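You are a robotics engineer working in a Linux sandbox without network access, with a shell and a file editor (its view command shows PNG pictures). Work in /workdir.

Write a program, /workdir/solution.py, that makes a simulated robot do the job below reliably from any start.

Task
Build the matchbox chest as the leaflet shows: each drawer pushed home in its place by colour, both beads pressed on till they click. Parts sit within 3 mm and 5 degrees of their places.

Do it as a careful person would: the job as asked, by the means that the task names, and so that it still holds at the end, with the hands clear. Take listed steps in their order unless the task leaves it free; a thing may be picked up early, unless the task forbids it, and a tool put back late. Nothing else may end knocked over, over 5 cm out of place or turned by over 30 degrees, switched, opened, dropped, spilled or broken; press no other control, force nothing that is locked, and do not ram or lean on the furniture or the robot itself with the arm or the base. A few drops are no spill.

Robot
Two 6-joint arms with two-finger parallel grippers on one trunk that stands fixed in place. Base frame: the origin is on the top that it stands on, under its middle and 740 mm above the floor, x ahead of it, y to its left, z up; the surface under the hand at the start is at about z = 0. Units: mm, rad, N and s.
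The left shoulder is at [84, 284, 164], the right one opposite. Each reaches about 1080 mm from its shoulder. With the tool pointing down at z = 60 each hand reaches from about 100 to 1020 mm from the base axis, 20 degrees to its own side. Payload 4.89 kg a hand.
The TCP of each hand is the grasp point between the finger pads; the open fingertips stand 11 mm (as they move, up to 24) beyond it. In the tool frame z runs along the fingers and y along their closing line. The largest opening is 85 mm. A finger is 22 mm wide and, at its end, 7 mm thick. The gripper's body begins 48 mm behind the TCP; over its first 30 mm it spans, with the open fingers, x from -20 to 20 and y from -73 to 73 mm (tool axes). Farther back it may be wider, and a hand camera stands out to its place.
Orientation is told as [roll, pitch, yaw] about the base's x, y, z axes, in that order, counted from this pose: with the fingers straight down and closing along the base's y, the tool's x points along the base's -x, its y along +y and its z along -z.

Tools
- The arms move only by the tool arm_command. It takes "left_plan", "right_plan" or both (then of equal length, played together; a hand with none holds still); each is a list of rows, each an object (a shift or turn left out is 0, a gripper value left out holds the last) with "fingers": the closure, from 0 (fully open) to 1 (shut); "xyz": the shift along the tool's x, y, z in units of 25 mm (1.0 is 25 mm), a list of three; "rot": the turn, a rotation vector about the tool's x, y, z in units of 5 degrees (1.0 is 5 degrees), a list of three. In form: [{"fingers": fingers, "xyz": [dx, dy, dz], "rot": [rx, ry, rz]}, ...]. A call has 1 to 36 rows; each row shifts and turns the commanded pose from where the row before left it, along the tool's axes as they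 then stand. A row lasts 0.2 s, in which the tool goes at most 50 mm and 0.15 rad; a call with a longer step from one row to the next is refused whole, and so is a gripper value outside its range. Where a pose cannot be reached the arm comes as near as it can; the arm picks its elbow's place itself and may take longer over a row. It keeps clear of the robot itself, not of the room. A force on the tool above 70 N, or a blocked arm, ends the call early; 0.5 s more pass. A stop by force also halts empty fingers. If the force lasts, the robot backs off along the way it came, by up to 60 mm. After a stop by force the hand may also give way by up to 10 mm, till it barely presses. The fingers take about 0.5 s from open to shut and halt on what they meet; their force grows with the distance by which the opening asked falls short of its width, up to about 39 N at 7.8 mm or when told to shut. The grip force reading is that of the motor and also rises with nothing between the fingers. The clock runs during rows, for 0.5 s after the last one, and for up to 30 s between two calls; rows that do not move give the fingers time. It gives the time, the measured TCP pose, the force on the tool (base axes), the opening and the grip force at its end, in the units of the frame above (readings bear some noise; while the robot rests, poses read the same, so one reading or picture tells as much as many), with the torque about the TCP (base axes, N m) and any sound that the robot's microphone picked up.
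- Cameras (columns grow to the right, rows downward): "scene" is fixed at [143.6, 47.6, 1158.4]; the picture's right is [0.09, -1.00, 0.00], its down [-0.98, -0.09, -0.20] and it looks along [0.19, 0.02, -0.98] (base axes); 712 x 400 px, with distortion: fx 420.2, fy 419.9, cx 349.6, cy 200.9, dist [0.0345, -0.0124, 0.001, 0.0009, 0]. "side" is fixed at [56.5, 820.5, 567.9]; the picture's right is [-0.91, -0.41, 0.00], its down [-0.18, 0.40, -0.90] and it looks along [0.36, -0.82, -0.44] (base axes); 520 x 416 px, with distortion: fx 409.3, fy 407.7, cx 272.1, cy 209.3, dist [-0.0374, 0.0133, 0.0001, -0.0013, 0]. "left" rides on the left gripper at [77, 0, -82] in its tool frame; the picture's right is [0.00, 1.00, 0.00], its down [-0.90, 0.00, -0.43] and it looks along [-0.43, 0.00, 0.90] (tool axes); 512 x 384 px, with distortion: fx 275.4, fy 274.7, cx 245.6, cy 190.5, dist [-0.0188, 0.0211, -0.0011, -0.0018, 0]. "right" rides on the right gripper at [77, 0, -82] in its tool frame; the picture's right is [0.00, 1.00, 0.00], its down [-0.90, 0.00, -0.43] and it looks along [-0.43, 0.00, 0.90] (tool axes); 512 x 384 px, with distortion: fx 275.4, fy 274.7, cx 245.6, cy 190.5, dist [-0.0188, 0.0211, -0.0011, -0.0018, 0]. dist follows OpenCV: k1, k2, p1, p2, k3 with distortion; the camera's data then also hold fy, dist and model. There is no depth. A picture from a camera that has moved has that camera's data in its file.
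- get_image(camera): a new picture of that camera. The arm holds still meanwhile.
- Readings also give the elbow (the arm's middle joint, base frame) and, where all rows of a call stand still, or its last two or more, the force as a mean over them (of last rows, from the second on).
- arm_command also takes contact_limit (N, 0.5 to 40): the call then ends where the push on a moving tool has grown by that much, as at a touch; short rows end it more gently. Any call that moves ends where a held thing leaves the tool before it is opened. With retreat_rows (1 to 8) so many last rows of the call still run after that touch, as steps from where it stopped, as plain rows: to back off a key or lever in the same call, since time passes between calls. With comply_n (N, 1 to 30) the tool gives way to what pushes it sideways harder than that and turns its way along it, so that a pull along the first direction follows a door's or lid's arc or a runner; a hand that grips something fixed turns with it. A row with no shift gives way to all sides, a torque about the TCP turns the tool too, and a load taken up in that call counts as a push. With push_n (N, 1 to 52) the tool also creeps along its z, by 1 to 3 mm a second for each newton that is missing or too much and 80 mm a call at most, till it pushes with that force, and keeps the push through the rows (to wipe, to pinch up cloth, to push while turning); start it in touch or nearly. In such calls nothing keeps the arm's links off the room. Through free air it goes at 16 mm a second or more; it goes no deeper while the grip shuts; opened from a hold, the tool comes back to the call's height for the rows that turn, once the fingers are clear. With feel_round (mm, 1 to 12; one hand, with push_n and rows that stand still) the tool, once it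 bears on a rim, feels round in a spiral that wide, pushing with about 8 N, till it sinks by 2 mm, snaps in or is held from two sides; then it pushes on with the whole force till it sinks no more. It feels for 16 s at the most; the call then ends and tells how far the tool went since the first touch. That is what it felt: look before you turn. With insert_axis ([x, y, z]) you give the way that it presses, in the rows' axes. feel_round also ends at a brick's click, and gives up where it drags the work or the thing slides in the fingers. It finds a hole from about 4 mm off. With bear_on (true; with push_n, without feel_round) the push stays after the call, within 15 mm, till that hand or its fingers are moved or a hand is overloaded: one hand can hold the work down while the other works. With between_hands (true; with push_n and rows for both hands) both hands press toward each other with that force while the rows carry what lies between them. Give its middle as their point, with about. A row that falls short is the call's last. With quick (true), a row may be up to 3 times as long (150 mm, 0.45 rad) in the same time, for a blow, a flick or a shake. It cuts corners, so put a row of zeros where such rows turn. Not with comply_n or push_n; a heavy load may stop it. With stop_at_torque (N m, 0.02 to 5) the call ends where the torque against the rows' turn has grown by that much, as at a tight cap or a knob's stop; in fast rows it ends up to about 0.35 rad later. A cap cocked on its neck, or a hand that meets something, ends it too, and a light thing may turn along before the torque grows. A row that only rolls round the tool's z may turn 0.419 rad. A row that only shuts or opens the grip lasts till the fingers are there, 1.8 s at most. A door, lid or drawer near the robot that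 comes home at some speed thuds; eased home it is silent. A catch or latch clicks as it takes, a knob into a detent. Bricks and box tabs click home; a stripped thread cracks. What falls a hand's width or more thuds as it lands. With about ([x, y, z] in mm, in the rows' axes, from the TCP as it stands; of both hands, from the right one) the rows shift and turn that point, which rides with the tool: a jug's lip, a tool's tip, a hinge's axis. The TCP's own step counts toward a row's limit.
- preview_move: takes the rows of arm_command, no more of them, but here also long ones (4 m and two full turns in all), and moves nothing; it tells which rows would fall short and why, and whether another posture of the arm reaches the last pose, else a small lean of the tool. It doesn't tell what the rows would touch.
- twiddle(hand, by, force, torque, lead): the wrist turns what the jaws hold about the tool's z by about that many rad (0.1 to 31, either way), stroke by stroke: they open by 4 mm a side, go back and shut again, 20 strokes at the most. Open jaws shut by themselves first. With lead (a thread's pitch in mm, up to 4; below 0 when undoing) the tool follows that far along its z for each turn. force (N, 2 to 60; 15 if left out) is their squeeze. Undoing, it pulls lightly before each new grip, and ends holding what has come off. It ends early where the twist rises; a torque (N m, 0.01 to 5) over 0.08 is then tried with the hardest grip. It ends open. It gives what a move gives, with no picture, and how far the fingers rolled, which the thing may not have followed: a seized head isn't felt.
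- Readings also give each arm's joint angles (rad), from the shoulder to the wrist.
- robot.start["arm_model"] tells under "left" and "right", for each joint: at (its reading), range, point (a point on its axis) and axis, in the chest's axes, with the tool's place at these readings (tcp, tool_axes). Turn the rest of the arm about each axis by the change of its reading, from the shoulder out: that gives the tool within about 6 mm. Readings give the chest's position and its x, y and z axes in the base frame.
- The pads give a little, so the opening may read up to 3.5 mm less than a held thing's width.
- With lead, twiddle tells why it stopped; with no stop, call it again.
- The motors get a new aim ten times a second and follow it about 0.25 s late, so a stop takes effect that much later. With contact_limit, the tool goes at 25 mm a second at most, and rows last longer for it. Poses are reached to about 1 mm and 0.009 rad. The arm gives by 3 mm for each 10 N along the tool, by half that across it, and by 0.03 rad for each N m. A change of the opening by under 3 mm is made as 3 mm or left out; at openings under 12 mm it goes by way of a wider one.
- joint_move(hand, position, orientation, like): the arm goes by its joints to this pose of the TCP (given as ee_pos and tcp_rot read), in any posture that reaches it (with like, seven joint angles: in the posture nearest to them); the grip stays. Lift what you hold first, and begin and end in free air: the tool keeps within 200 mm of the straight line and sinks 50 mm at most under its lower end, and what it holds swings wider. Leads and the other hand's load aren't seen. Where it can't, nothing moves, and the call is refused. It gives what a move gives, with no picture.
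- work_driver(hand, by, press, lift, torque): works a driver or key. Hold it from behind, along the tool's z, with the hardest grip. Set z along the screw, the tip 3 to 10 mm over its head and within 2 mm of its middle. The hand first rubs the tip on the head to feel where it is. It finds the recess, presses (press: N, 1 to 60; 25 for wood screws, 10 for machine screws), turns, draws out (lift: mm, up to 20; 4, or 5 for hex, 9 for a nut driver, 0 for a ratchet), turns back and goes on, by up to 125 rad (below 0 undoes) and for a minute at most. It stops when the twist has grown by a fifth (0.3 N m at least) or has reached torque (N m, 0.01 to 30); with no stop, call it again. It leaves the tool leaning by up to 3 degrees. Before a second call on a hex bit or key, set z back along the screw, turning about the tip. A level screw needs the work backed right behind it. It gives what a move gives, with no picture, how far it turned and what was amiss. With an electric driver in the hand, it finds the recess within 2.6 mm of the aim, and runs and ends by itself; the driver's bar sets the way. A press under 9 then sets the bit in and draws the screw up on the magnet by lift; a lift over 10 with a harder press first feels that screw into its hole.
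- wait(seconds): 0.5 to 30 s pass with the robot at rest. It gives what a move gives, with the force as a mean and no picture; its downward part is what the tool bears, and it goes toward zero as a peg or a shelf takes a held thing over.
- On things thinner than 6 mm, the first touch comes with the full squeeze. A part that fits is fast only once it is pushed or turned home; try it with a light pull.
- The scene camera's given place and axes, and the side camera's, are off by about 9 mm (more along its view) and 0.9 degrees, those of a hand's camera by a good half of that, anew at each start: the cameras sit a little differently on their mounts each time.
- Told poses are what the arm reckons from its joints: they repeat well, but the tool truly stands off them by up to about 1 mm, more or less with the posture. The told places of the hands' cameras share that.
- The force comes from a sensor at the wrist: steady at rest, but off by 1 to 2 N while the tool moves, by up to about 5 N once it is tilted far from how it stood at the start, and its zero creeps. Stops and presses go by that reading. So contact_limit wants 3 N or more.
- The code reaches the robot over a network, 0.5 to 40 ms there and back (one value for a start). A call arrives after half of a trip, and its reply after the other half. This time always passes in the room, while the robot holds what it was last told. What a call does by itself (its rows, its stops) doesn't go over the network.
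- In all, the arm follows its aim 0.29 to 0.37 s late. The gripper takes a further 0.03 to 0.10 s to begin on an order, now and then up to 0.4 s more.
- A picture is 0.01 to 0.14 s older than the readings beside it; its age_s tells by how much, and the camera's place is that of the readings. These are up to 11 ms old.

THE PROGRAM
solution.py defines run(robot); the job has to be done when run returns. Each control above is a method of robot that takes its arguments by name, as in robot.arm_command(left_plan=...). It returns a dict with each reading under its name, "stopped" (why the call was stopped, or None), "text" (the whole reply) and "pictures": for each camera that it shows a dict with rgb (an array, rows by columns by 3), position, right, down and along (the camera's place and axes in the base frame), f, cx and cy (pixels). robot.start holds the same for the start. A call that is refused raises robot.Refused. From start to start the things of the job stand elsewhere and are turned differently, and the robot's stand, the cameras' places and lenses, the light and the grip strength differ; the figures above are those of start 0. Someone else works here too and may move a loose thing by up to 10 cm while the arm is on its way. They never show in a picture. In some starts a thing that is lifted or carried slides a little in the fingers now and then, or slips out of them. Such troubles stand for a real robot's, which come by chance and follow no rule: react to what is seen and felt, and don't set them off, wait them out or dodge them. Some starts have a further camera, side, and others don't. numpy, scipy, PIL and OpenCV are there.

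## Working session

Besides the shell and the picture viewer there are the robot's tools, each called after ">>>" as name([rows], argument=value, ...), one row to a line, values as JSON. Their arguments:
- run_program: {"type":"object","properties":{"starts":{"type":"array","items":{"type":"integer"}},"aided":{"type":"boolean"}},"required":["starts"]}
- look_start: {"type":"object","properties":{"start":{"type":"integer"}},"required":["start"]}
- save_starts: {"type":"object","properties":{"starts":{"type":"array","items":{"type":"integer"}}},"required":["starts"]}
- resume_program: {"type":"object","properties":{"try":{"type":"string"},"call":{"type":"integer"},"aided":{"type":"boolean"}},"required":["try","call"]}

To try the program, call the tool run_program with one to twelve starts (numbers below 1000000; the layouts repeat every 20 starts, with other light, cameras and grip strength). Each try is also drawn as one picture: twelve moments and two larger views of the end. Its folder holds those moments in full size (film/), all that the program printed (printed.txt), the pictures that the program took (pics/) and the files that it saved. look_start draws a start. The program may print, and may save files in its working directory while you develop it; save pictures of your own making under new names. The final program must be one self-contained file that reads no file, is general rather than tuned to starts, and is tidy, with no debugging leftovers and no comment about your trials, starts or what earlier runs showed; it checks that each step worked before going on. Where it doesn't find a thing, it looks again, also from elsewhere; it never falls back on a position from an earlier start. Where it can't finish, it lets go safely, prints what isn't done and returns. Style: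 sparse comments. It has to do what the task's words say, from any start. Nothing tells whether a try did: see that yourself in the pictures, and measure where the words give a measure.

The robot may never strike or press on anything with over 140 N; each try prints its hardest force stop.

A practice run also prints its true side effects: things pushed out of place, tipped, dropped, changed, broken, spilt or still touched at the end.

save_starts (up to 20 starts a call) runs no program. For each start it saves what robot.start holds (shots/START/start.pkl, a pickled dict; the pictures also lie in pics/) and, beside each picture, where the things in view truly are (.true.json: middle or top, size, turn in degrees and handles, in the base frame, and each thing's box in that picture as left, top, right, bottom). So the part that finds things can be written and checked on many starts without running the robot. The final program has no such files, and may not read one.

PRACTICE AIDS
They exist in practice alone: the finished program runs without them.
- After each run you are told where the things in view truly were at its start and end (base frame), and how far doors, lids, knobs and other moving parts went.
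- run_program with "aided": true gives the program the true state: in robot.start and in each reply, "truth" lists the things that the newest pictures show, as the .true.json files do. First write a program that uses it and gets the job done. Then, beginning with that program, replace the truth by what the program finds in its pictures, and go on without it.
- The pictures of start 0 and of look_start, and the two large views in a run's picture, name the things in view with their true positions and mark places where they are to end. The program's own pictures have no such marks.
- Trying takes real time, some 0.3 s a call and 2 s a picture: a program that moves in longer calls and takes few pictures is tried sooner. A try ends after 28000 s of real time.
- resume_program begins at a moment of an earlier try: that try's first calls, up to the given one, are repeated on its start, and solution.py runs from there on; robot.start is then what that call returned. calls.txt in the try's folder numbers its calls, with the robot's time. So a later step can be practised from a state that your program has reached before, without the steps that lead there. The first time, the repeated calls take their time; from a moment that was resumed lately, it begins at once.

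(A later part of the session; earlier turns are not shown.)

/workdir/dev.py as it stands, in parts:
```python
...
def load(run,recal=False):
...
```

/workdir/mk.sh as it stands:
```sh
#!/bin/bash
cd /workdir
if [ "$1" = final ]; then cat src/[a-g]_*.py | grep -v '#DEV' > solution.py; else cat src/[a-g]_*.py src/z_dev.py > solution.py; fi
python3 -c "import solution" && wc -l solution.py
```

>>> run_program(starts=[64,65,66,67,68,69,70,71,72,73,74,75])

```text
start 64: the program ran to its end; ended at 1108 s after 927 calls; force stops 0; side effects: none; picture: runs/031_start64/film.png
truly, at the start (base frame, mm): chest storey middle [474.0, 75.0, 26.0], turned -90.0 degrees; matchbox drawer middle [421.0, -258.0, 22.0], turned 47.0 degrees; matchbox drawer middle [452.0, -370.0, 22.0], turned -136.0 degrees; chest storey middle [376.0, 75.0, 26.0], turned -90.0 degrees; matchbox drawer middle [437.0, -530.0, 22.0], turned -88.0 degrees; matchbox drawer middle [290.0, -291.0, 22.0], turned -109.0 degrees; chest storey middle [292.0, 20.0, 26.0], turned 80.0 degrees; matchbox drawer middle [314.0, -362.0, 22.0], turned -90.0 degrees; matchbox drawer middle [279.0, -462.0, 22.0], turned -76.0 degrees; chest top middle [495.0, 284.0, 17.0], turned -115.0 degrees; crest middle [284.0, 225.0, 33.0], turned -90.0 degrees; corner bead middle [164.0, -92.0, 8.0], turned -34.0 degrees; corner bead middle [176.0, -192.0, 8.0], turned 113.0 degrees; chest kit leaflet middle [646.0, -136.0, 133.0], turned -88.0 degrees; chest plinth middle [389.0, -120.0, 68.0], turned -90.0 degrees; chest kit board middle [374.0, -120.0, 11.0], turned -90.0 degrees
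truly, at the end (base frame, mm): chest storey middle [390.0, -120.0, 92.0], turned -90.0 degrees; matchbox drawer middle [384.0, -145.0, 64.0], turned -90.0 degrees; matchbox drawer middle [384.0, -95.0, 91.0], turned -90.0 degrees; chest storey middle [390.0, -120.0, 65.0], turned -90.0 degrees; matchbox drawer middle [384.0, -94.0, 64.0], turned -90.0 degrees; matchbox drawer middle [384.0, -94.0, 37.0], turned -90.0 degrees; chest storey middle [390.0, -120.0, 38.0], turned -90.0 degrees; matchbox drawer middle [384.0, -145.0, 37.0], turned -90.0 degrees; matchbox drawer middle [384.0, -145.0, 91.0], turned -90.0 degrees; chest top middle [390.0, -120.0, 110.0], turned -90.0 degrees; crest middle [408.0, -120.0, 126.0], turned -90.0 degrees; corner bead middle [389.0, -63.0, 122.0], turned -96.0 degrees; corner bead middle [389.0, -178.0, 122.0], turned 74.0 degrees; beech block middle [284.0, -695.0, 14.0], turned -90.0 degrees; stain bottle middle [164.0, -682.0, 39.0], turned -90.0 degrees; wax brush middle [169.0, -762.0, 45.0], turned -90.0 degrees
The chest is built.

start 65: the program ran to its end; ended at 1107 s after 894 calls; force stops 0; side effects: none; picture: runs/031_start65/film.png
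truly, at the start (base frame, mm): chest storey middle [424.0, 175.0, 26.0], turned -90.0 degrees; matchbox drawer middle [434.0, -160.0, 22.0], turned 3.0 degrees; matchbox drawer middle [418.0, -263.0, 22.0], turned -30.0 degrees; chest storey middle [326.0, 175.0, 26.0], turned -90.0 degrees; matchbox drawer middle [371.0, -353.0, 22.0], turned 28.0 degrees; matchbox drawer middle [285.0, -159.0, 22.0], turned 60.0 degrees; chest storey middle [121.0, 89.0, 20.0], turned 16.0 degrees; matchbox drawer middle [281.0, -267.0, 22.0], turned 137.0 degrees; matchbox drawer middle [254.0, -428.0, 22.0], turned 131.0 degrees; chest top middle [352.0, 412.0, 15.0], turned 71.0 degrees; crest middle [234.0, 325.0, 33.0], turned -90.0 degrees; corner bead middle [179.0, -34.0, 20.0], turned -166.0 degrees; corner bead middle [205.0, -129.0, 20.0], turned 118.0 degrees; chest kit leaflet middle [594.0, -18.0, 133.0], turned -91.0 degrees; windmill kit board middle [534.0, -20.0, 729.0], turned -90.0 degrees; chest plinth middle [339.0, -20.0, 68.0], turned -90.0 degrees
truly, at the end (base frame, mm): chest storey middle [340.0, -20.0, 65.0], turned -90.0 degrees; matchbox drawer middle [334.0, 5.0, 37.0], turned -90.0 degrees; matchbox drawer middle [334.0, 5.0, 91.0], turned -90.0 degrees; chest storey middle [340.0, -20.0, 38.0], turned -90.0 degrees; matchbox drawer middle [334.0, -44.0, 91.0], turned -90.0 degrees; matchbox drawer middle [334.0, -45.0, 64.0], turned -90.0 degrees; chest storey middle [340.0, -20.0, 92.0], turned -90.0 degrees; matchbox drawer middle [334.0, -45.0, 37.0], turned -90.0 degrees; matchbox drawer middle [334.0, 5.0, 64.0], turned -90.0 degrees; chest top middle [340.0, -20.0, 110.0], turned -90.0 degrees; crest middle [358.0, -20.0, 126.0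], turned -90.0 degrees; corner bead middle [339.0, -77.0, 122.0], turned 134.0 degrees; corner bead middle [339.0, 38.0, 122.0], turned 88.0 degrees; beech block middle [234.0, -595.0, 14.0], turned -90.0 degrees; stain bottle middle [114.0, -582.0, 39.0], turned -90.0 degrees; wax brush middle [119.0, -662.0, 45.0], turned -90.0 degrees
The chest is built.

start 66: the program ran to its end; ended at 1464 s after 1161 calls; force stops 0; side effects: none; picture: runs/031_start66/film.png
truly, at the start (base frame, mm): chest storey middle [424.0, 75.0, 26.0], turned -90.0 degrees; matchbox drawer middle [428.0, -226.0, 22.0], turned 108.0 degrees; matchbox drawer middle [341.0, -379.0, 22.0], turned -159.0 degrees; chest storey middle [326.0, 75.0, 26.0], turned -90.0 degrees; matchbox drawer middle [389.0, -454.0, 22.0], turned -90.0 degrees; matchbox drawer middle [257.0, -188.0, 22.0], turned -180.0 degrees; chest storey middle [114.0, 122.0, 20.0], turned 153.0 degrees; matchbox drawer middle [237.0, -289.0, 22.0], turned -38.0 degrees; matchbox drawer middle [228.0, -489.0, 22.0], turned -123.0 degrees; chest top middle [433.0, 295.0, 17.0], turned 163.0 degrees; crest middle [234.0, 225.0, 33.0], turned -90.0 degrees; corner bead middle [209.0, -26.0, 20.0], turned 71.0 degrees; corner bead middle [179.0, -109.0, 20.0], turned -170.0 degrees; chest kit leaflet middle [598.0, -137.0, 133.0], turned -89.0 degrees; chest plinth middle [339.0, -120.0, 68.0], turned -90.0 degrees; windmill kit board middle [534.0, -120.0, 729.0], turned -90.0 degrees
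truly, at the end (base frame, mm): chest storey middle [340.0, -120.0, 65.0], turned -90.0 degrees; matchbox drawer middle [334.0, -95.0, 37.0], turned -90.0 degrees; matchbox drawer middle [334.0, -94.0, 91.0], turned -90.0 degrees; chest storey middle [340.0, -120.0, 38.0], turned -90.0 degrees; matchbox drawer middle [334.0, -144.0, 91.0], turned -90.0 degrees; matchbox drawer middle [334.0, -145.0, 64.0], turned -90.0 degrees; chest storey middle [340.0, -119.0, 92.0], turned -90.0 degrees; matchbox drawer middle [334.0, -145.0, 37.0], turned -90.0 degrees; matchbox drawer middle [334.0, -94.0, 64.0], turned -90.0 degrees; chest top middle [340.0, -119.0, 110.0], turned -90.0 degrees; crest middle [358.0, -119.0, 126.0], turned -90.0 degrees; corner bead middle [339.0, -62.0, 122.0], turned 70.0 degrees; corner bead middle [340.0, -177.0, 122.0], turned 129.0 degrees; beech block middle [234.0, -695.0, 14.0], turned -90.0 degrees; stain bottle middle [114.0, -682.0, 39.0], turned -90.0 degrees; wax brush middle [119.0, -762.0, 45.0], turned -90.0 degrees
top: the top slipped out of the fingers
red drawer of storey 2: the red drawer slipped out of the fingers
green drawer of storey 3: the green drawer slipped out of the fingers
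The chest is built.

start 67: the program ran to its end; ended at 1081 s after 819 calls; force stops 0; side effects: none; picture: runs/031_start67/film.png
truly, at the start (base frame, mm): chest storey middle [474.0, 125.0, 26.0], turned -90.0 degrees; matchbox drawer middle [447.0, -238.0, 22.0], turned -96.0 degrees; matchbox drawer middle [439.0, -312.0, 22.0], turned -90.0 degrees; chest storey middle [386.0, 114.0, 26.0], turned 77.0 degrees; matchbox drawer middle [464.0, -423.0, 22.0], turned 88.0 degrees; matchbox drawer middle [314.0, -220.0, 22.0], turned -90.0 degrees; chest storey middle [218.0, 127.0, 25.0], turned -163.0 degrees; matchbox drawer middle [302.0, -312.0, 22.0], turned -149.0 degrees; matchbox drawer middle [301.0, -465.0, 22.0], turned -4.0 degrees; chest top middle [484.0, 308.0, 17.0], turned 124.0 degrees; crest middle [284.0, 275.0, 33.0], turned -90.0 degrees; corner bead middle [186.0, -139.0, 8.0], turned 90.0 degrees; corner bead middle [239.0, -197.0, 20.0], turned -44.0 degrees; chest kit leaflet middle [637.0, -58.0, 133.0], turned -90.0 degrees; chest plinth middle [389.0, -70.0, 68.0], turned -90.0 degrees; chest kit board middle [374.0, -70.0, 11.0], turned -90.0 degrees
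truly, at the end (base frame, mm): chest storey middle [390.0, -70.0, 92.0], turned -90.0 degrees; matchbox drawer middle [384.0, -94.0, 64.0], turned -90.0 degrees; matchbox drawer middle [384.0, -45.0, 91.0], turned -90.0 degrees; chest storey middle [390.0, -70.0, 65.0], turned -90.0 degrees; matchbox drawer middle [384.0, -95.0, 91.0], turned -90.0 degrees; matchbox drawer middle [384.0, -45.0, 37.0], turned -90.0 degrees; chest storey middle [390.0, -70.0, 38.0], turned -90.0 degrees; matchbox drawer middle [384.0, -95.0, 37.0], turned -90.0 degrees; matchbox drawer middle [384.0, -44.0, 64.0], turned -90.0 degrees; chest top middle [390.0, -69.0, 110.0], turned -90.0 degrees; crest middle [408.0, -69.0, 126.0], turned -90.0 degrees; corner bead middle [389.0, -127.0, 122.0], turned -161.0 degrees; corner bead middle [389.0, -12.0, 122.0], turned -74.0 degrees; beech block middle [284.0, -645.0, 14.0], turned -90.0 degrees; stain bottle middle [164.0, -632.0, 39.0], turned -90.0 degrees; wax brush middle [169.0, -712.0, 45.0], turned -90.0 degrees
The chest is built.

start 68: the program ran to its end; ended at 1081 s after 838 calls; force stops 0; side effects: none; picture: runs/031_start68/film.png
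truly, at the start (base frame, mm): chest storey middle [474.0, 125.0, 26.0], turned -90.0 degrees; matchbox drawer middle [403.0, -229.0, 22.0], turned -94.0 degrees; matchbox drawer middle [439.0, -312.0, 22.0], turned -90.0 degrees; chest storey middle [360.0, 127.0, 26.0], turned -171.0 degrees; matchbox drawer middle [375.0, -444.0, 22.0], turned -2.0 degrees; matchbox drawer middle [314.0, -220.0, 22.0], turned -90.0 degrees; chest storey middle [217.0, 140.0, 24.0], turned 108.0 degrees; matchbox drawer middle [314.0, -312.0, 22.0], turned -90.0 degrees; matchbox drawer middle [292.0, -411.0, 22.0], turned 50.0 degrees; chest top middle [388.0, 262.0, 17.0], turned 24.0 degrees; crest middle [284.0, 275.0, 33.0], turned -90.0 degrees; corner bead middle [164.0, 19.0, 8.0], turned 158.0 degrees; corner bead middle [198.0, -149.0, 8.0], turned 33.0 degrees; chest kit leaflet middle [641.0, -54.0, 133.0], turned -89.0 degrees; chest plinth middle [389.0, -70.0, 68.0], turned -90.0 degrees; chest kit board middle [374.0, -70.0, 11.0], turned -90.0 degrees
truly, at the end (base frame, mm): chest storey middle [390.0, -71.0, 92.0], turned -90.0 degrees; matchbox drawer middle [384.0, -95.0, 64.0], turned -90.0 degrees; matchbox drawer middle [384.0, -46.0, 91.0], turned -90.0 degrees; chest storey middle [390.0, -71.0, 65.0], turned -90.0 degrees; matchbox drawer middle [384.0, -46.0, 64.0], turned -90.0 degrees; matchbox drawer middle [384.0, -45.0, 37.0], turned -90.0 degrees; chest storey middle [390.0, -70.0, 38.0], turned -90.0 degrees; matchbox drawer middle [384.0, -95.0, 37.0], turned -90.0 degrees; matchbox drawer middle [384.0, -96.0, 91.0], turned -90.0 degrees; chest top middle [390.0, -71.0, 110.0], turned -90.0 degrees; crest middle [408.0, -71.0, 126.0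], turned -90.0 degrees; corner bead middle [389.0, -128.0, 122.0], turned 101.0 degrees; corner bead middle [389.0, -13.0, 122.0], turned 3.0 degrees; beech block middle [284.0, -645.0, 14.0], turned -90.0 degrees
The chest is built.

start 69: the program ran to its end; ended at 1211 s after 1004 calls; force stops 0; side effects: none; picture: runs/031_start69/film.png
truly, at the start (base frame, mm): chest storey middle [474.0, 75.0, 26.0], turned -90.0 degrees; matchbox drawer middle [487.0, -274.0, 22.0], turned 169.0 degrees; matchbox drawer middle [451.0, -397.0, 22.0], turned -72.0 degrees; chest storey middle [376.0, 75.0, 26.0], turned -90.0 degrees; matchbox drawer middle [435.0, -520.0, 22.0], turned -54.0 degrees; matchbox drawer middle [280.0, -237.0, 22.0], turned -27.0 degrees; chest storey middle [174.0, 66.0, 20.0], turned -5.0 degrees; matchbox drawer middle [319.0, -414.0, 22.0], turned -143.0 degrees; matchbox drawer middle [319.0, -506.0, 22.0], turned -106.0 degrees; chest top middle [361.0, 259.0, 17.0], turned 99.0 degrees; crest middle [284.0, 225.0, 33.0], turned -90.0 degrees; corner bead middle [239.0, -148.0, 20.0], turned 78.0 degrees; corner bead middle [214.0, -217.0, 8.0], turned -128.0 degrees; chest kit leaflet middle [644.0, -106.0, 133.0], turned -88.0 degrees; chest plinth middle [389.0, -120.0, 68.0], turned -90.0 degrees; chest kit board middle [374.0, -120.0, 11.0], turned -90.0 degrees
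truly, at the end (base frame, mm): chest storey middle [390.0, -121.0, 38.0], turned -90.0 degrees; matchbox drawer middle [384.0, -146.0, 64.0], turned -90.0 degrees; matchbox drawer middle [383.0, -96.0, 91.0], turned -90.0 degrees; chest storey middle [390.0, -121.0, 92.0], turned -90.0 degrees; matchbox drawer middle [384.0, -146.0, 91.0], turned -90.0 degrees; matchbox drawer middle [384.0, -96.0, 37.0], turned -90.0 degrees; chest storey middle [390.0, -121.0, 65.0], turned -90.0 degrees; matchbox drawer middle [384.0, -146.0, 37.0], turned -90.0 degrees; matchbox drawer middle [384.0, -96.0, 64.0], turned -90.0 degrees; chest top middle [390.0, -121.0, 110.0], turned -90.0 degrees; crest middle [408.0, -121.0, 126.0], turned -90.0 degrees; corner bead middle [389.0, -63.0, 122.0], turned 49.0 degrees; corner bead middle [389.0, -178.0, 122.0], turned 170.0 degrees; beech block middle [284.0, -695.0, 14.0], turned -90.0 degrees; stain bottle middle [164.0, -682.0, 39.0], turned -90.0 degrees
The chest is built.

start 70: the program ran to its end; ended at 325 s after 224 calls; force stops 0; side effects: none; picture: runs/031_start70/film.png
truly, at the start (base frame, mm): chest storey middle [474.0, 75.0, 26.0], turned -90.0 degrees; matchbox drawer middle [448.0, -257.0, 22.0], turned -139.0 degrees; matchbox drawer middle [439.0, -362.0, 22.0], turned -90.0 degrees; chest storey middle [376.0, 75.0, 26.0], turned -90.0 degrees; matchbox drawer middle [439.0, -481.0, 22.0], turned 93.0 degrees; matchbox drawer middle [332.0, -289.0, 22.0], turned -132.0 degrees; chest storey middle [203.0, 112.0, 23.0], turned -34.0 degrees; matchbox drawer middle [314.0, -362.0, 22.0], turned -90.0 degrees; matchbox drawer middle [335.0, -553.0, 18.0], turned -1.0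 degrees; chest top middle [383.0, 233.0, 17.0], turned -160.0 degrees; crest middle [284.0, 225.0, 33.0], turned -90.0 degrees; corner bead middle [265.0, -99.0, 20.0], turned -102.0 degrees; corner bead middle [209.0, -149.0, 8.0], turned 123.0 degrees; chest kit leaflet middle [645.0, -134.0, 133.0], turned -92.0 degrees; chest plinth middle [389.0, -120.0, 68.0], turned -90.0 degrees; chest kit board middle [374.0, -120.0, 11.0], turned -90.0 degrees
truly, at the end (base frame, mm): chest storey middle [474.0, 75.0, 26.0], turned -90.0 degrees; matchbox drawer middle [448.0, -257.0, 22.0], turned -139.0 degrees; matchbox drawer middle [439.0, -362.0, 22.0], turned -90.0 degrees; chest storey middle [389.0, -120.0, 65.0], turned -90.0 degrees; matchbox drawer middle [439.0, -481.0, 22.0], turned 93.0 degrees; matchbox drawer middle [332.0, -289.0, 22.0], turned -132.0 degrees; chest storey middle [390.0, -120.0, 38.0], turned -90.0 degrees; matchbox drawer middle [314.0, -362.0, 22.0], turned -90.0 degrees; matchbox drawer middle [335.0, -553.0, 18.0], turned -1.0 degrees; chest top middle [383.0, 233.0, 17.0], turned -160.0 degrees; crest middle [284.0, 225.0, 33.0], turned -90.0 degrees; corner bead middle [265.0, -99.0, 20.0], turned -102.0 degrees; corner bead middle [209.0, -149.0, 8.0], turned 123.0 degrees; beech block middle [284.0, -695.0, 14.0], turned -90.0 degrees; stain bottle middle [164.0, -682.0, 39.0], turned -90.0 degrees; burnisher middle [89.0, -682.0, 39.0], turned -90.0 degrees
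storey 3: the left arm was stopped in row 23 (left hand): the arm was blocked; the commanded pose is now the measured one
storey 3: the left arm was stopped in row 24 (left hand): the arm was blocked (hand on something outside); the commanded pose is now the measured one
storey 3: the left arm was stopped in row 3 (left hand): the arm was blocked (hand on something outside); the commanded pose is now the measured one
storey 3: the left arm was stopped in row 24 (left hand): the arm was blocked; the commanded pose is now the measured one
storey 3: the left arm was stopped in row 3 (left hand): the arm was blocked; the commanded pose is now the measured one
Not done: storey 3, top, left bead, right bead, crest, blue drawer of storey 1, green drawer of storey 1, red drawer of storey 2, blue drawer of storey 2, green drawer of storey 3, red drawer of storey 3.

start 71: the program ran to its end; ended at 1298 s after 1028 calls; force stops 0; side effects: none; picture: runs/031_start71/film.png
truly, at the start (base frame, mm): chest storey middle [474.0, 75.0, 26.0], turned -90.0 degrees; matchbox drawer middle [485.0, -242.0, 22.0], turned 0.0 degrees; matchbox drawer middle [428.0, -396.0, 22.0], turned -45.0 degrees; chest storey middle [376.0, 75.0, 26.0], turned -90.0 degrees; matchbox drawer middle [438.0, -490.0, 22.0], turned 96.0 degrees; matchbox drawer middle [315.0, -260.0, 22.0], turned 6.0 degrees; chest storey middle [182.0, -67.0, 21.0], turned 144.0 degrees; matchbox drawer middle [314.0, -362.0, 22.0], turned -90.0 degrees; matchbox drawer middle [314.0, -454.0, 22.0], turned -90.0 degrees; chest top middle [408.0, 260.0, 17.0], turned 93.0 degrees; crest middle [284.0, 225.0, 33.0], turned -90.0 degrees; corner bead middle [296.0, -20.0, 20.0],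 turned -84.0 degrees; corner bead middle [203.0, -154.0, 8.0], turned 0.0 degrees; chest kit leaflet middle [644.0, -135.0, 133.0], turned -89.0 degrees; chest plinth middle [389.0, -120.0, 68.0], turned -90.0 degrees; chest kit board middle [374.0, -120.0, 11.0], turned -90.0 degrees
truly, at the end (base frame, mm): chest storey middle [390.0, -120.0, 38.0], turned -90.0 degrees; matchbox drawer middle [384.0, -145.0, 64.0], turned -90.0 degrees; matchbox drawer middle [384.0, -146.0, 37.0], turned -90.0 degrees; chest storey middle [390.0, -120.0, 65.0], turned -90.0 degrees; matchbox drawer middle [384.0, -145.0, 91.0], turned -90.0 degrees; matchbox drawer middle [384.0, -95.0, 37.0], turned -90.0 degrees; chest storey middle [390.0, -120.0, 92.0], turned -90.0 degrees; matchbox drawer middle [384.0, -95.0, 91.0], turned -90.0 degrees; matchbox drawer middle [384.0, -95.0, 64.0], turned -90.0 degrees; chest top middle [390.0, -120.0, 110.0], turned -90.0 degrees; crest middle [408.0, -120.0, 126.0], turned -90.0 degrees; corner bead middle [389.0, -63.0, 122.0], turned -81.0 degrees; corner bead middle [389.0, -178.0, 122.0], turned -1.0 degrees; beech block middle [284.0, -695.0, 14.0], turned -90.0 degrees; stain bottle middle [164.0, -682.0, 39.0], turned -90.0 degrees; wax brush middle [169.0, -762.0, 45.0], turned -90.0 degrees
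storey 1: the storey slipped out of the fingers
top: the top slipped out of the fingers
green drawer of storey 1: the right arm was stopped in row 3 (right hand): the force on the tool changed by as much as was asked; the commanded pose now lies on the row's line, as far along as the tool got
The chest is built.

start 72: the program ran to its end; ended at 1347 s after 964 calls; force stops 0; side effects: none; picture: runs/031_start72/film.png
truly, at the start (base frame, mm): chest storey middle [423.0, -27.0, 26.0], turned -91.0 degrees; matchbox drawer middle [390.0, -260.0, 22.0], turned 12.0 degrees; matchbox drawer middle [389.0, -362.0, 22.0], turned -90.0 degrees; chest storey middle [326.0, 75.0, 26.0], turned -90.0 degrees; matchbox drawer middle [425.0, -497.0, 22.0], turned 43.0 degrees; matchbox drawer middle [249.0, -245.0, 22.0], turned -127.0 degrees; chest storey middle [148.0, 117.0, 22.0], turned -133.0 degrees; matchbox drawer middle [269.0, -340.0, 22.0], turned 176.0 degrees; matchbox drawer middle [272.0, -529.0, 22.0], turned 89.0 degrees; chest top middle [342.0, 261.0, 17.0], turned -47.0 degrees; crest middle [234.0, 225.0, 33.0], turned -90.0 degrees; corner bead middle [142.0, -45.0, 9.0], turned -2.0 degrees; corner bead middle [130.0, -168.0, 8.0], turned 149.0 degrees; chest kit leaflet middle [589.0, -120.0, 133.0], turned -90.0 degrees; chest plinth middle [339.0, -120.0, 68.0], turned -90.0 degrees; chest kit board middle [324.0, -120.0, 11.0], turned -90.0 degrees
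truly, at the end (base frame, mm): chest storey middle [340.0, -119.0, 92.0], turned -90.0 degrees; matchbox drawer middle [334.0, -144.0, 64.0], turned -90.0 degrees; matchbox drawer middle [334.0, -94.0, 91.0], turned -90.0 degrees; chest storey middle [340.0, -119.0, 38.0], turned -90.0 degrees; matchbox drawer middle [334.0, -144.0, 91.0], turned -90.0 degrees; matchbox drawer middle [334.0, -94.0, 37.0], turned -90.0 degrees; chest storey middle [340.0, -119.0, 65.0], turned -90.0 degrees; matchbox drawer middle [334.0, -144.0, 37.0], turned -90.0 degrees; matchbox drawer middle [334.0, -94.0, 64.0], turned -90.0 degrees; chest top middle [340.0, -119.0, 110.0], turned -90.0 degrees; crest middle [358.0, -119.0, 126.0], turned -90.0 degrees; corner bead middle [77.0, -8.0, 9.0], turned 91.0 degrees; corner bead middle [339.0, -62.0, 122.0], turned 88.0 degrees; beech block middle [234.0, -695.0, 14.0], turned -90.0 degrees; stain bottle middle [114.0, -682.0, 39.0], turned -90.0 degrees; wax brush middle [119.0, -762.0, 45.0], turned -90.0 degrees
right bead: the bead is out of reach
right bead: the bead is out of reach
Not done: right bead.

start 73: the program ran to its end; ended at 1042 s after 840 calls; force stops 0; side effects: none; picture: runs/031_start73/film.png
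truly, at the start (base frame, mm): chest storey middle [474.0, 75.0, 26.0], turned -90.0 degrees; matchbox drawer middle [396.0, -294.0, 22.0], turned -96.0 degrees; matchbox drawer middle [439.0, -362.0, 22.0], turned -90.0 degrees; chest storey middle [376.0, 75.0, 26.0], turned -90.0 degrees; matchbox drawer middle [468.0, -503.0, 22.0], turned 18.0 degrees; matchbox drawer middle [301.0, -286.0, 22.0], turned 123.0 degrees; chest storey middle [212.0, 62.0, 24.0], turned 149.0 degrees; matchbox drawer middle [314.0, -362.0, 22.0], turned -90.0 degrees; matchbox drawer middle [303.0, -493.0, 22.0], turned -97.0 degrees; chest top middle [497.0, 288.0, 17.0], turned -75.0 degrees; crest middle [284.0, 225.0, 33.0], turned -90.0 degrees; corner bead middle [183.0, -166.0, 8.0], turned 15.0 degrees; corner bead middle [237.0, -232.0, 20.0], turned -5.0 degrees; chest kit leaflet middle [642.0, -146.0, 133.0], turned -91.0 degrees; chest plinth middle [389.0, -120.0, 68.0], turned -90.0 degrees; chest kit board middle [374.0, -120.0, 11.0], turned -90.0 degrees
truly, at the end (base frame, mm): chest storey middle [390.0, -120.0, 92.0], turned -90.0 degrees; matchbox drawer middle [384.0, -95.0, 37.0], turned -90.0 degrees; matchbox drawer middle [384.0, -145.0, 37.0], turned -90.0 degrees; chest storey middle [390.0, -120.0, 65.0], turned -90.0 degrees; matchbox drawer middle [384.0, -145.0, 91.0], turned -90.0 degrees; matchbox drawer middle [384.0, -145.0, 64.0], turned -90.0 degrees; chest storey middle [390.0, -120.0, 38.0], turned -90.0 degrees; matchbox drawer middle [384.0, -96.0, 91.0], turned -90.0 degrees; matchbox drawer middle [384.0, -96.0, 64.0], turned -90.0 degrees; chest top middle [390.0, -120.0, 110.0], turned -90.0 degrees; crest middle [408.0, -120.0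, 126.0], turned -90.0 degrees; corner bead middle [389.0, -178.0, 122.0], turned -19.0 degrees; corner bead middle [389.0, -63.0, 122.0], turned -34.0 degrees; beech block middle [284.0, -695.0, 14.0], turned -90.0 degrees; stain bottle middle [164.0, -682.0, 39.0], turned -90.0 degrees; wax brush middle [169.0, -762.0, 45.0], turned -90.0 degrees
The chest is built.

start 74: the program ran to its end; ended at 1216 s after 1075 calls; force stops 0; side effects: none; picture: runs/031_start74/film.png
truly, at the start (base frame, mm): chest storey middle [494.0, 36.0, 26.0], turned 89.0 degrees; matchbox drawer middle [471.0, -291.0, 22.0], turned 105.0 degrees; matchbox drawer middle [439.0, -362.0, 22.0], turned -90.0 degrees; chest storey middle [402.0, 72.0, 26.0], turned -84.0 degrees; matchbox drawer middle [439.0, -454.0, 22.0], turned -90.0 degrees; matchbox drawer middle [290.0, -223.0, 22.0], turned -90.0 degrees; chest storey middle [217.0, 8.0, 25.0], turned 179.0 degrees; matchbox drawer middle [309.0, -334.0, 22.0], turned 92.0 degrees; matchbox drawer middle [250.0, -493.0, 22.0], turned 9.0 degrees; chest top middle [382.0, 237.0, 17.0], turned -123.0 degrees; crest middle [284.0, 225.0, 33.0], turned -90.0 degrees; corner bead middle [183.0, -122.0, 8.0], turned 134.0 degrees; corner bead middle [182.0, -198.0, 8.0], turned -53.0 degrees; chest kit leaflet middle [639.0, -123.0, 133.0], turned -89.0 degrees; chest plinth middle [389.0, -120.0, 68.0], turned -90.0 degrees; chest kit board middle [374.0, -120.0, 11.0], turned -90.0 degrees
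truly, at the end (base frame, mm): chest storey middle [390.0, -120.0, 65.0], turned -90.0 degrees; matchbox drawer middle [384.0, -145.0, 64.0], turned -90.0 degrees; matchbox drawer middle [384.0, -145.0, 37.0], turned -90.0 degrees; chest storey middle [390.0, -120.0, 38.0], turned -90.0 degrees; matchbox drawer middle [384.0, -94.0, 64.0], turned -90.0 degrees; matchbox drawer middle [384.0, -95.0, 37.0], turned -90.0 degrees; chest storey middle [390.0, -120.0, 92.0], turned -90.0 degrees; matchbox drawer middle [384.0, -94.0, 91.0], turned -90.0 degrees; matchbox drawer middle [384.0, -145.0, 91.0], turned -90.0 degrees; chest top middle [390.0, -120.0, 110.0], turned -90.0 degrees; crest middle [408.0, -120.0, 126.0], turned -90.0 degrees; corner bead middle [389.0, -63.0, 122.0], turned 111.0 degrees; corner bead middle [389.0, -178.0, 122.0], turned -79.0 degrees; beech block middle [284.0, -695.0, 14.0], turned -90.0 degrees; stain bottle middle [164.0, -682.0, 39.0], turned -90.0 degrees; wax brush middle [169.0, -762.0, 45.0], turned -90.0 degrees
storey 1: the storey slipped out of the fingers
storey 3: the storey slipped out of the fingers
green drawer of storey 3: the green drawer slipped out of the fingers
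The chest is built.

start 75: the program ran to its end; ended at 1133 s after 932 calls; force stops 0; side effects: none; picture: runs/031_start75/film.png
truly, at the start (base frame, mm): chest storey middle [474.0, 75.0, 26.0], turned -90.0 degrees; matchbox drawer middle [473.0, -210.0, 22.0], turned -155.0 degrees; matchbox drawer middle [414.0, -349.0, 22.0], turned 169.0 degrees; chest storey middle [376.0, 75.0, 26.0], turned -90.0 degrees; matchbox drawer middle [439.0, -454.0, 22.0], turned -90.0 degrees; matchbox drawer middle [326.0, -257.0, 22.0], turned 13.0 degrees; chest storey middle [190.0, 220.0, 14.0], turned 89.0 degrees; matchbox drawer middle [280.0, -373.0, 22.0], turned -145.0 degrees; matchbox drawer middle [325.0, -493.0, 22.0], turned -141.0 degrees; chest top middle [378.0, 260.0, 17.0], turned -34.0 degrees; crest middle [284.0, 225.0, 33.0], turned -90.0 degrees; corner bead middle [229.0, -76.0, 20.0], turned 24.0 degrees; corner bead middle [197.0, -173.0, 8.0], turned 40.0 degrees; chest kit leaflet middle [644.0, -181.0, 133.0], turned -92.0 degrees; chest plinth middle [389.0, -120.0, 68.0], turned -90.0 degrees; chest kit board middle [374.0, -120.0, 11.0], turned -90.0 degrees
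truly, at the end (base frame, mm): chest storey middle [390.0, -120.0, 65.0], turned -90.0 degrees; matchbox drawer middle [384.0, -145.0, 64.0], turned -90.0 degrees; matchbox drawer middle [384.0, -145.0, 37.0], turned -90.0 degrees; chest storey middle [390.0, -120.0, 38.0], turned -90.0 degrees; matchbox drawer middle [384.0, -145.0, 91.0], turned -90.0 degrees; matchbox drawer middle [384.0, -95.0, 37.0], turned -90.0 degrees; chest storey middle [390.0, -120.0, 92.0], turned -90.0 degrees; matchbox drawer middle [384.0, -95.0, 91.0], turned -90.0 degrees; matchbox drawer middle [384.0, -95.0, 64.0], turned -90.0 degrees; chest top middle [390.0, -120.0, 110.0], turned -90.0 degrees; crest middle [408.0, -120.0, 126.0], turned -90.0 degrees; corner bead middle [390.0, -177.0, 122.0], turned -13.0 degrees; corner bead middle [389.0, -62.0, 122.0], turned 11.0 degrees; beech block middle [284.0, -695.0, 14.0], turned -90.0 degrees; stain bottle middle [164.0, -682.0, 39.0], turned -90.0 degrees; oil bottle middle [97.0, -762.0, 36.0], turned -90.0 degrees
The chest is built.
```

View /workdir/runs/031_start70/film.png

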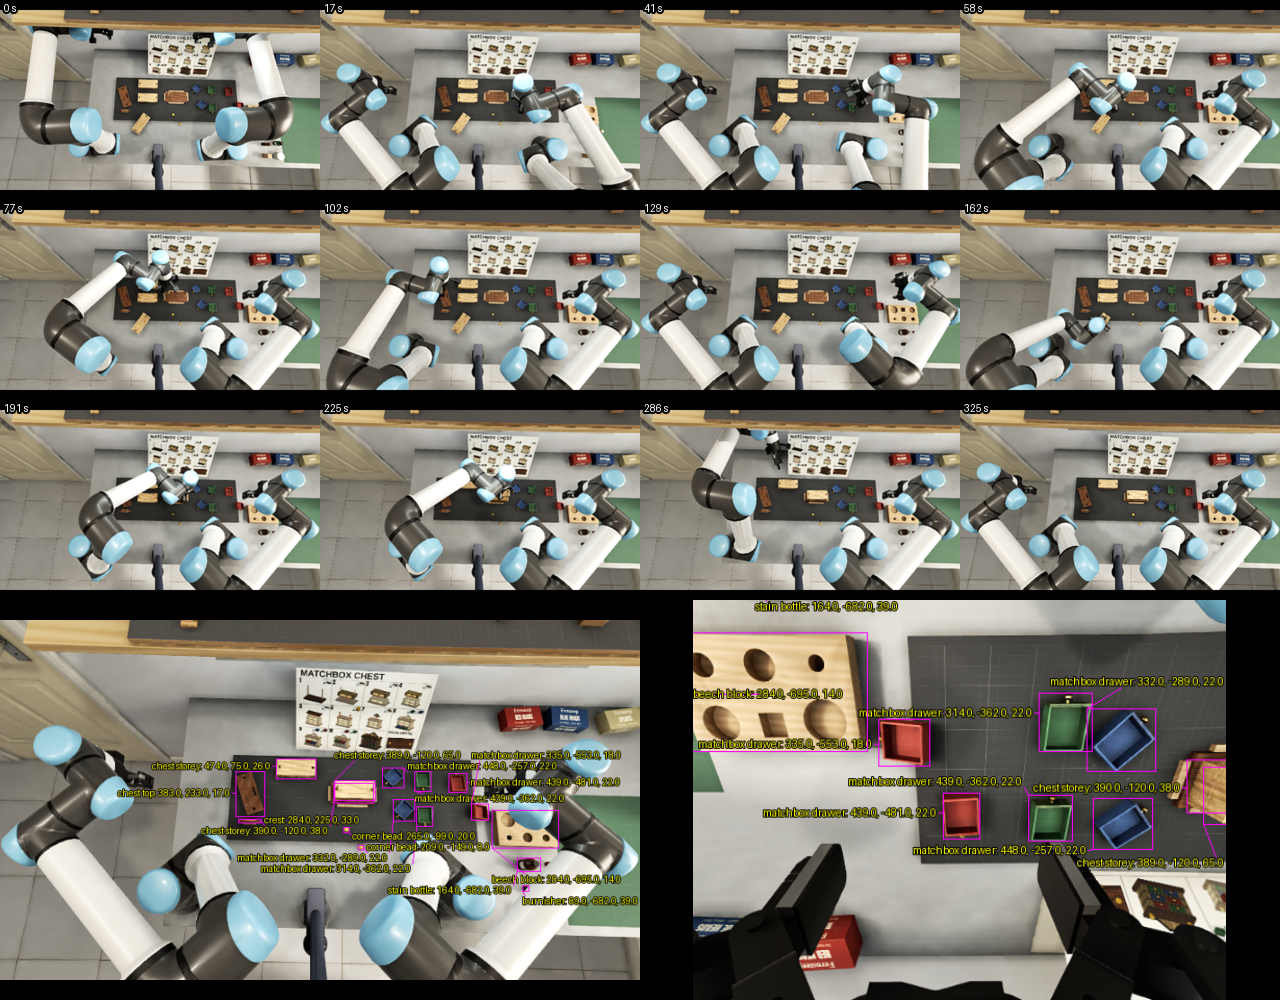

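View /workdir/runs/031_start72/film.png

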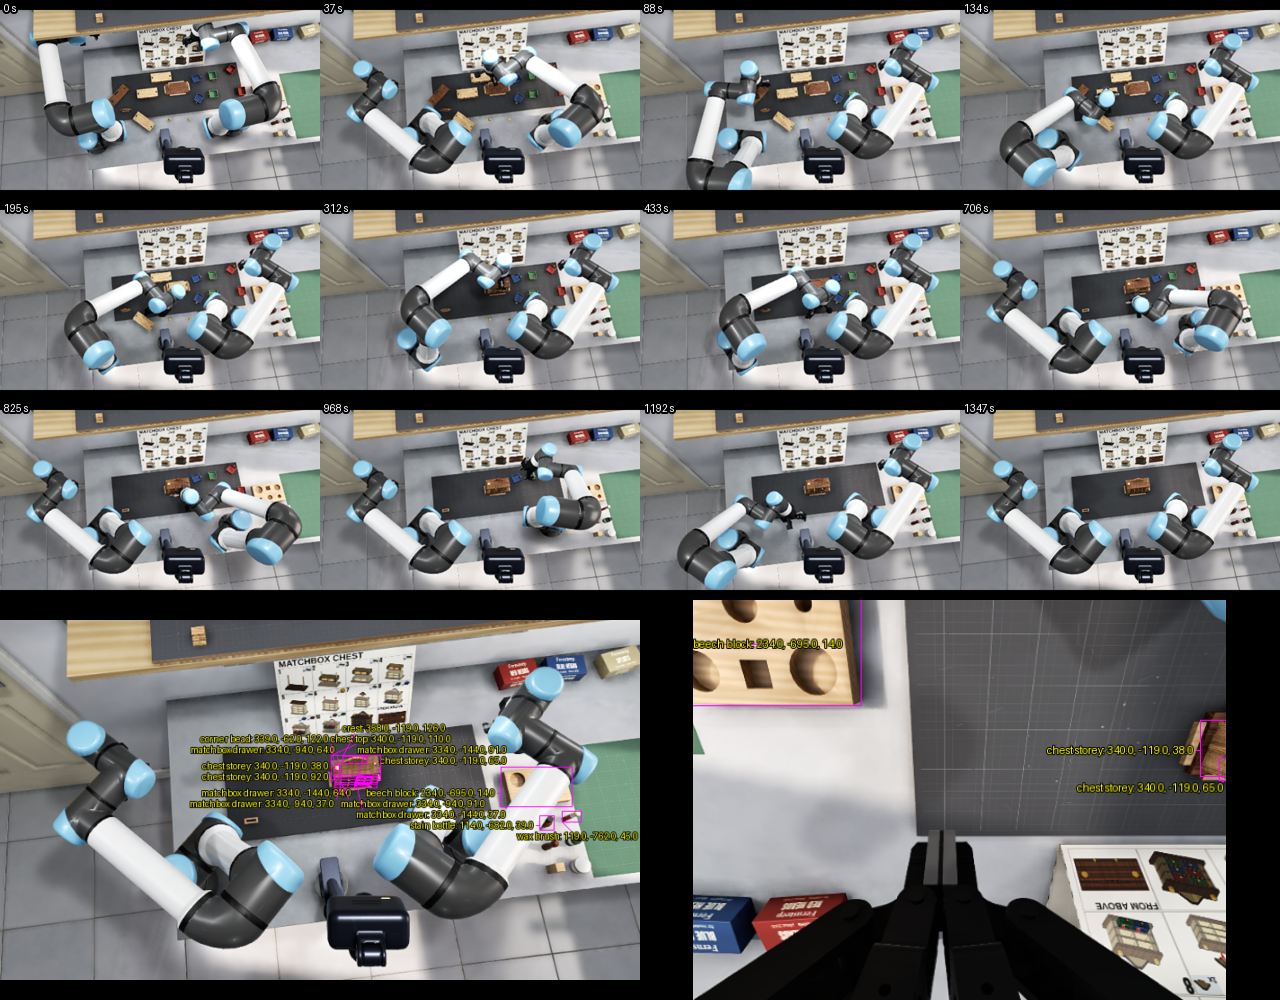

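```bash
cd /workdir; ls runs/031_start70 runs/031_start70/film; tail -45 runs/031_start70/calls.txt | cut -c1-220
```

```text
runs/031_start70:
calls.txt
film
film.png
pics
printed.txt
solution.py

runs/031_start70/film:
00_0s.png
01_17s.png
02_41s.png
03_58s.png
04_77s.png
05_102s.png
06_129s.png
07_162s.png
08_191s.png
09_225s.png
10_286s.png
11_325s.png
180 239.3 s get_image
181 239.4 s preview_move
182 241.3 s arm_command
183 241.3 s get_image
184 241.8 s preview_move
185 246.2 s arm_command
186 246.2 s get_image
187 246.3 s preview_move
188 251.4 s arm_command
189 251.6 s preview_move
190 257.1 s arm_command
191 257.1 s get_image
192 257.3 s preview_move
193 262.5 s arm_command
194 262.6 s preview_move
195 263.7 s arm_command
196 263.8 s preview_move
197 269.3 s arm_command
198 269.4 s get_image
199 269.5 s preview_move
200 274.7 s arm_command
201 274.8 s preview_move
202 280.3 s arm_command
203 280.4 s get_image
204 280.5 s preview_move
205 285.8 s arm_command
206 285.9 s preview_move
207 286.9 s arm_command
208 287.1 s preview_move
209 292.6 s arm_command
210 292.6 s get_image
211 292.8 s preview_move
212 297.9 s arm_command
213 298.0 s preview_move
214 303.6 s arm_command
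215 303.6 s get_image
216 303.7 s preview_move
217 308.9 s arm_command
218 309.1 s preview_move
219 314.6 s arm_command
220 314.6 s get_image
221 314.8 s preview_move
222 320.0 s arm_command
223 320.1 s preview_move
224 325.2 s arm_command
```

```bash
cd /workdir && ./mk.sh && python3 - <<'E'
import json,glob
for s in range(20):
    seen={}
    for f in glob.glob(f'/workdir/shots/{s}/pics/*.true.json'):
        for t in json.load(open(f))['things']:
            seen[(t['name'],tuple(t['centre']))]=t
    pl=[t for t in seen.values() if 'plinth' in t['name']][0]['centre']
    print(s,pl,[(t['name'],t['centre'],t['size'],t['foot_top_z']) for t in seen.values() if t['centre'][2]>200][:3])
E
python3 - <<'E'
import cv2,numpy as np,glob
fs=sorted(glob.glob('/workdir/shots/*/pics/000_side.png'))[:6]
ims=[cv2.resize(cv2.imread(f),(520,416)) for f in fs];print(fs)
cv2.imwrite('/workdir/v/side6.png',np.vstack([np.hstack(ims[:3]),np.hstack(ims[3:])]))
E
```

```text
1828 solution.py
0 [389.0, -120.0, 68.0] []
1 [389.0, -120.0, 68.0] [('windmill kit board', [584.0, -120.0, 729.0], [840.0, 300.0, 38.0], [710.0, 749.0])]
2 [389.0, -120.0, 68.0] []
3 [389.0, -120.0, 68.0] []
4 [389.0, -120.0, 68.0] []
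5 [339.0, -20.0, 68.0] [('windmill kit board', [534.0, -20.0, 729.0], [840.0, 300.0, 38.0], [710.0, 749.0])]
6 [339.0, -120.0, 68.0] []
7 [389.0, -70.0, 68.0] []
8 [389.0, -70.0, 68.0] []
9 [389.0, -120.0, 68.0] []
10 [389.0, -120.0, 68.0] [('windmill kit board', [584.0, -120.0, 729.0], [840.0, 300.0, 38.0], [710.0, 749.0])]
11 [389.0, -120.0, 68.0] []
12 [339.0, -120.0, 68.0] []
13 [389.0, -120.0, 68.0] []
14 [389.0, -120.0, 68.0] []
15 [389.0, -120.0, 68.0] []
16 [389.0, -120.0, 68.0] []
17 [389.0, -70.0, 68.0] []
18 [389.0, -120.0, 68.0] []
19 [339.0, -70.0, 68.0] []
['/workdir/shots/0/pics/000_side.png', '/workdir/shots/1/pics/000_side.png', '/workdir/shots/10/pics/000_side.png', '/workdir/shots/11/pics/000_side.png', '/workdir/shots/12/pics/000_side.png', '/workdir/shots/13/pics/000_side.png']
```

View /workdir/v/side6.png

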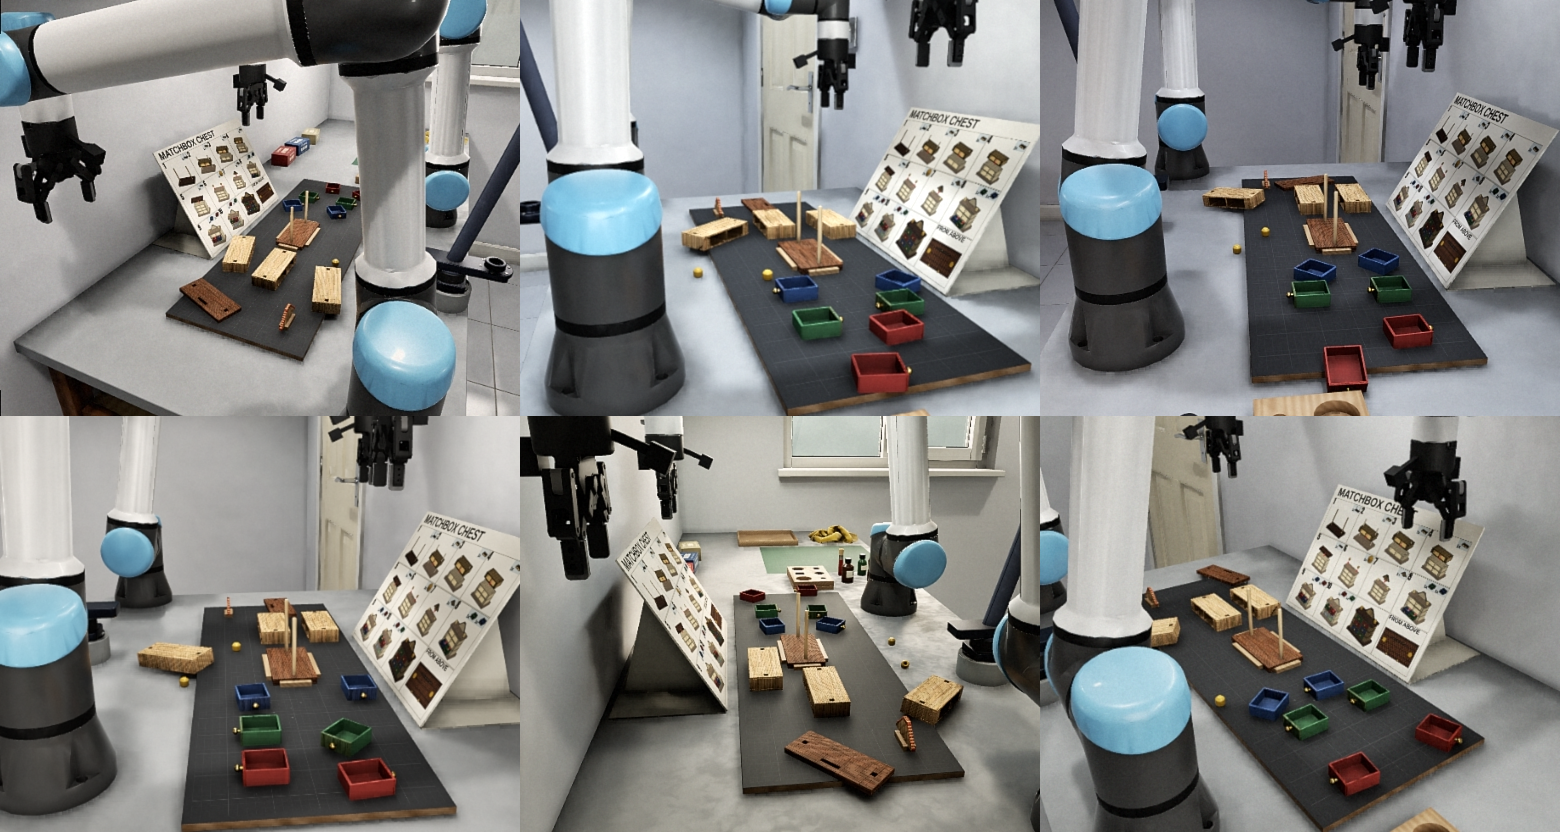

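>>> run_program(starts=[70,72])

```text
start 70: the program ran to its end; ended at 298 s after 206 calls; force stops 0; side effects: none; picture: runs/032_start70/film.png
truly, at the start (base frame, mm): chest storey middle [474.0, 75.0, 26.0], turned -90.0 degrees; matchbox drawer middle [448.0, -257.0, 22.0], turned -139.0 degrees; matchbox drawer middle [439.0, -362.0, 22.0], turned -90.0 degrees; chest storey middle [376.0, 75.0, 26.0], turned -90.0 degrees; matchbox drawer middle [439.0, -481.0, 22.0], turned 93.0 degrees; matchbox drawer middle [332.0, -289.0, 22.0], turned -132.0 degrees; chest storey middle [203.0, 112.0, 23.0], turned -34.0 degrees; matchbox drawer middle [314.0, -362.0, 22.0], turned -90.0 degrees; matchbox drawer middle [335.0, -553.0, 18.0], turned -1.0 degrees; chest top middle [383.0, 233.0, 17.0], turned -160.0 degrees; crest middle [284.0, 225.0, 33.0], turned -90.0 degrees; corner bead middle [265.0, -99.0, 20.0], turned -102.0 degrees; corner bead middle [209.0, -149.0, 8.0], turned 123.0 degrees; chest kit leaflet middle [645.0, -134.0, 133.0], turned -92.0 degrees; chest plinth middle [389.0, -120.0, 68.0], turned -90.0 degrees; chest kit board middle [374.0, -120.0, 11.0], turned -90.0 degrees
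truly, at the end (base frame, mm): chest storey middle [474.0, 75.0, 26.0], turned -90.0 degrees; matchbox drawer middle [448.0, -257.0, 22.0], turned -139.0 degrees; matchbox drawer middle [439.0, -362.0, 22.0], turned -90.0 degrees; chest storey middle [389.0, -120.0, 65.0], turned -90.0 degrees; matchbox drawer middle [439.0, -481.0, 22.0], turned 93.0 degrees; matchbox drawer middle [332.0, -289.0, 22.0], turned -132.0 degrees; chest storey middle [389.0, -119.0, 38.0], turned -90.0 degrees; matchbox drawer middle [314.0, -362.0, 22.0], turned -90.0 degrees; matchbox drawer middle [335.0, -553.0, 18.0], turned -1.0 degrees; chest top middle [383.0, 233.0, 17.0], turned -160.0 degrees; crest middle [284.0, 225.0, 33.0], turned -90.0 degrees; corner bead middle [265.0, -99.0, 20.0], turned -102.0 degrees; corner bead middle [209.0, -149.0, 8.0], turned 123.0 degrees; beech block middle [284.0, -695.0, 14.0], turned -90.0 degrees; stain bottle middle [164.0, -682.0, 39.0], turned -90.0 degrees; burnisher middle [89.0, -682.0, 39.0], turned -90.0 degrees
storey 3: the left arm was stopped in row 24 (left hand): the arm was blocked; the commanded pose is now the measured one
storey 3: the left arm was stopped in row 25 (left hand): the arm was blocked (hand on something outside); the commanded pose is now the measured one
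Not done: storey 3, top, left bead, right bead, crest, blue drawer of storey 1, green drawer of storey 1, red drawer of storey 2, blue drawer of storey 2, green drawer of storey 3, red drawer of storey 3.

start 72: the program ran to its end; ended at 1497 s after 1181 calls; force stops 0; side effects: none; picture: runs/032_start72/film.png
truly, at the start (base frame, mm): chest storey middle [423.0, -27.0, 26.0], turned -91.0 degrees; matchbox drawer middle [390.0, -260.0, 22.0], turned 12.0 degrees; matchbox drawer middle [389.0, -362.0, 22.0], turned -90.0 degrees; chest storey middle [326.0, 75.0, 26.0], turned -90.0 degrees; matchbox drawer middle [425.0, -497.0, 22.0], turned 43.0 degrees; matchbox drawer middle [249.0, -245.0, 22.0], turned -127.0 degrees; chest storey middle [148.0, 117.0, 22.0], turned -133.0 degrees; matchbox drawer middle [269.0, -340.0, 22.0], turned 176.0 degrees; matchbox drawer middle [272.0, -529.0, 22.0], turned 89.0 degrees; chest top middle [342.0, 261.0, 17.0], turned -47.0 degrees; crest middle [234.0, 225.0, 33.0], turned -90.0 degrees; corner bead middle [142.0, -45.0, 9.0], turned -2.0 degrees; corner bead middle [130.0, -168.0, 8.0], turned 149.0 degrees; chest kit leaflet middle [589.0, -120.0, 133.0], turned -90.0 degrees; chest plinth middle [339.0, -120.0, 68.0], turned -90.0 degrees; chest kit board middle [324.0, -120.0, 11.0], turned -90.0 degrees
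truly, at the end (base frame, mm): chest storey middle [340.0, -120.0, 65.0], turned -90.0 degrees; matchbox drawer middle [334.0, -144.0, 64.0], turned -90.0 degrees; matchbox drawer middle [334.0, -94.0, 91.0], turned -90.0 degrees; chest storey middle [340.0, -120.0, 92.0], turned -90.0 degrees; matchbox drawer middle [334.0, -95.0, 64.0], turned -90.0 degrees; matchbox drawer middle [334.0, -95.0, 37.0], turned -90.0 degrees; chest storey middle [340.0, -120.0, 38.0], turned -90.0 degrees; matchbox drawer middle [334.0, -145.0, 37.0], turned -90.0 degrees; matchbox drawer middle [334.0, -144.0, 91.0], turned -90.0 degrees; chest top middle [340.0, -120.0, 110.0], turned -90.0 degrees; crest middle [358.0, -119.0, 126.0], turned -90.0 degrees; corner bead middle [339.0, -178.0, 122.0], turned -45.0 degrees; corner bead middle [339.0, -63.0, 122.0], turned 88.0 degrees; beech block middle [234.0, -695.0, 14.0], turned -90.0 degrees; stain bottle middle [114.0, -682.0, 39.0], turned -90.0 degrees; wax brush middle [119.0, -762.0, 45.0], turned -90.0 degrees
storey 1: the storey slipped out of the fingers
red drawer of storey 2: the red drawer doesn't go in
The chest is built.
```

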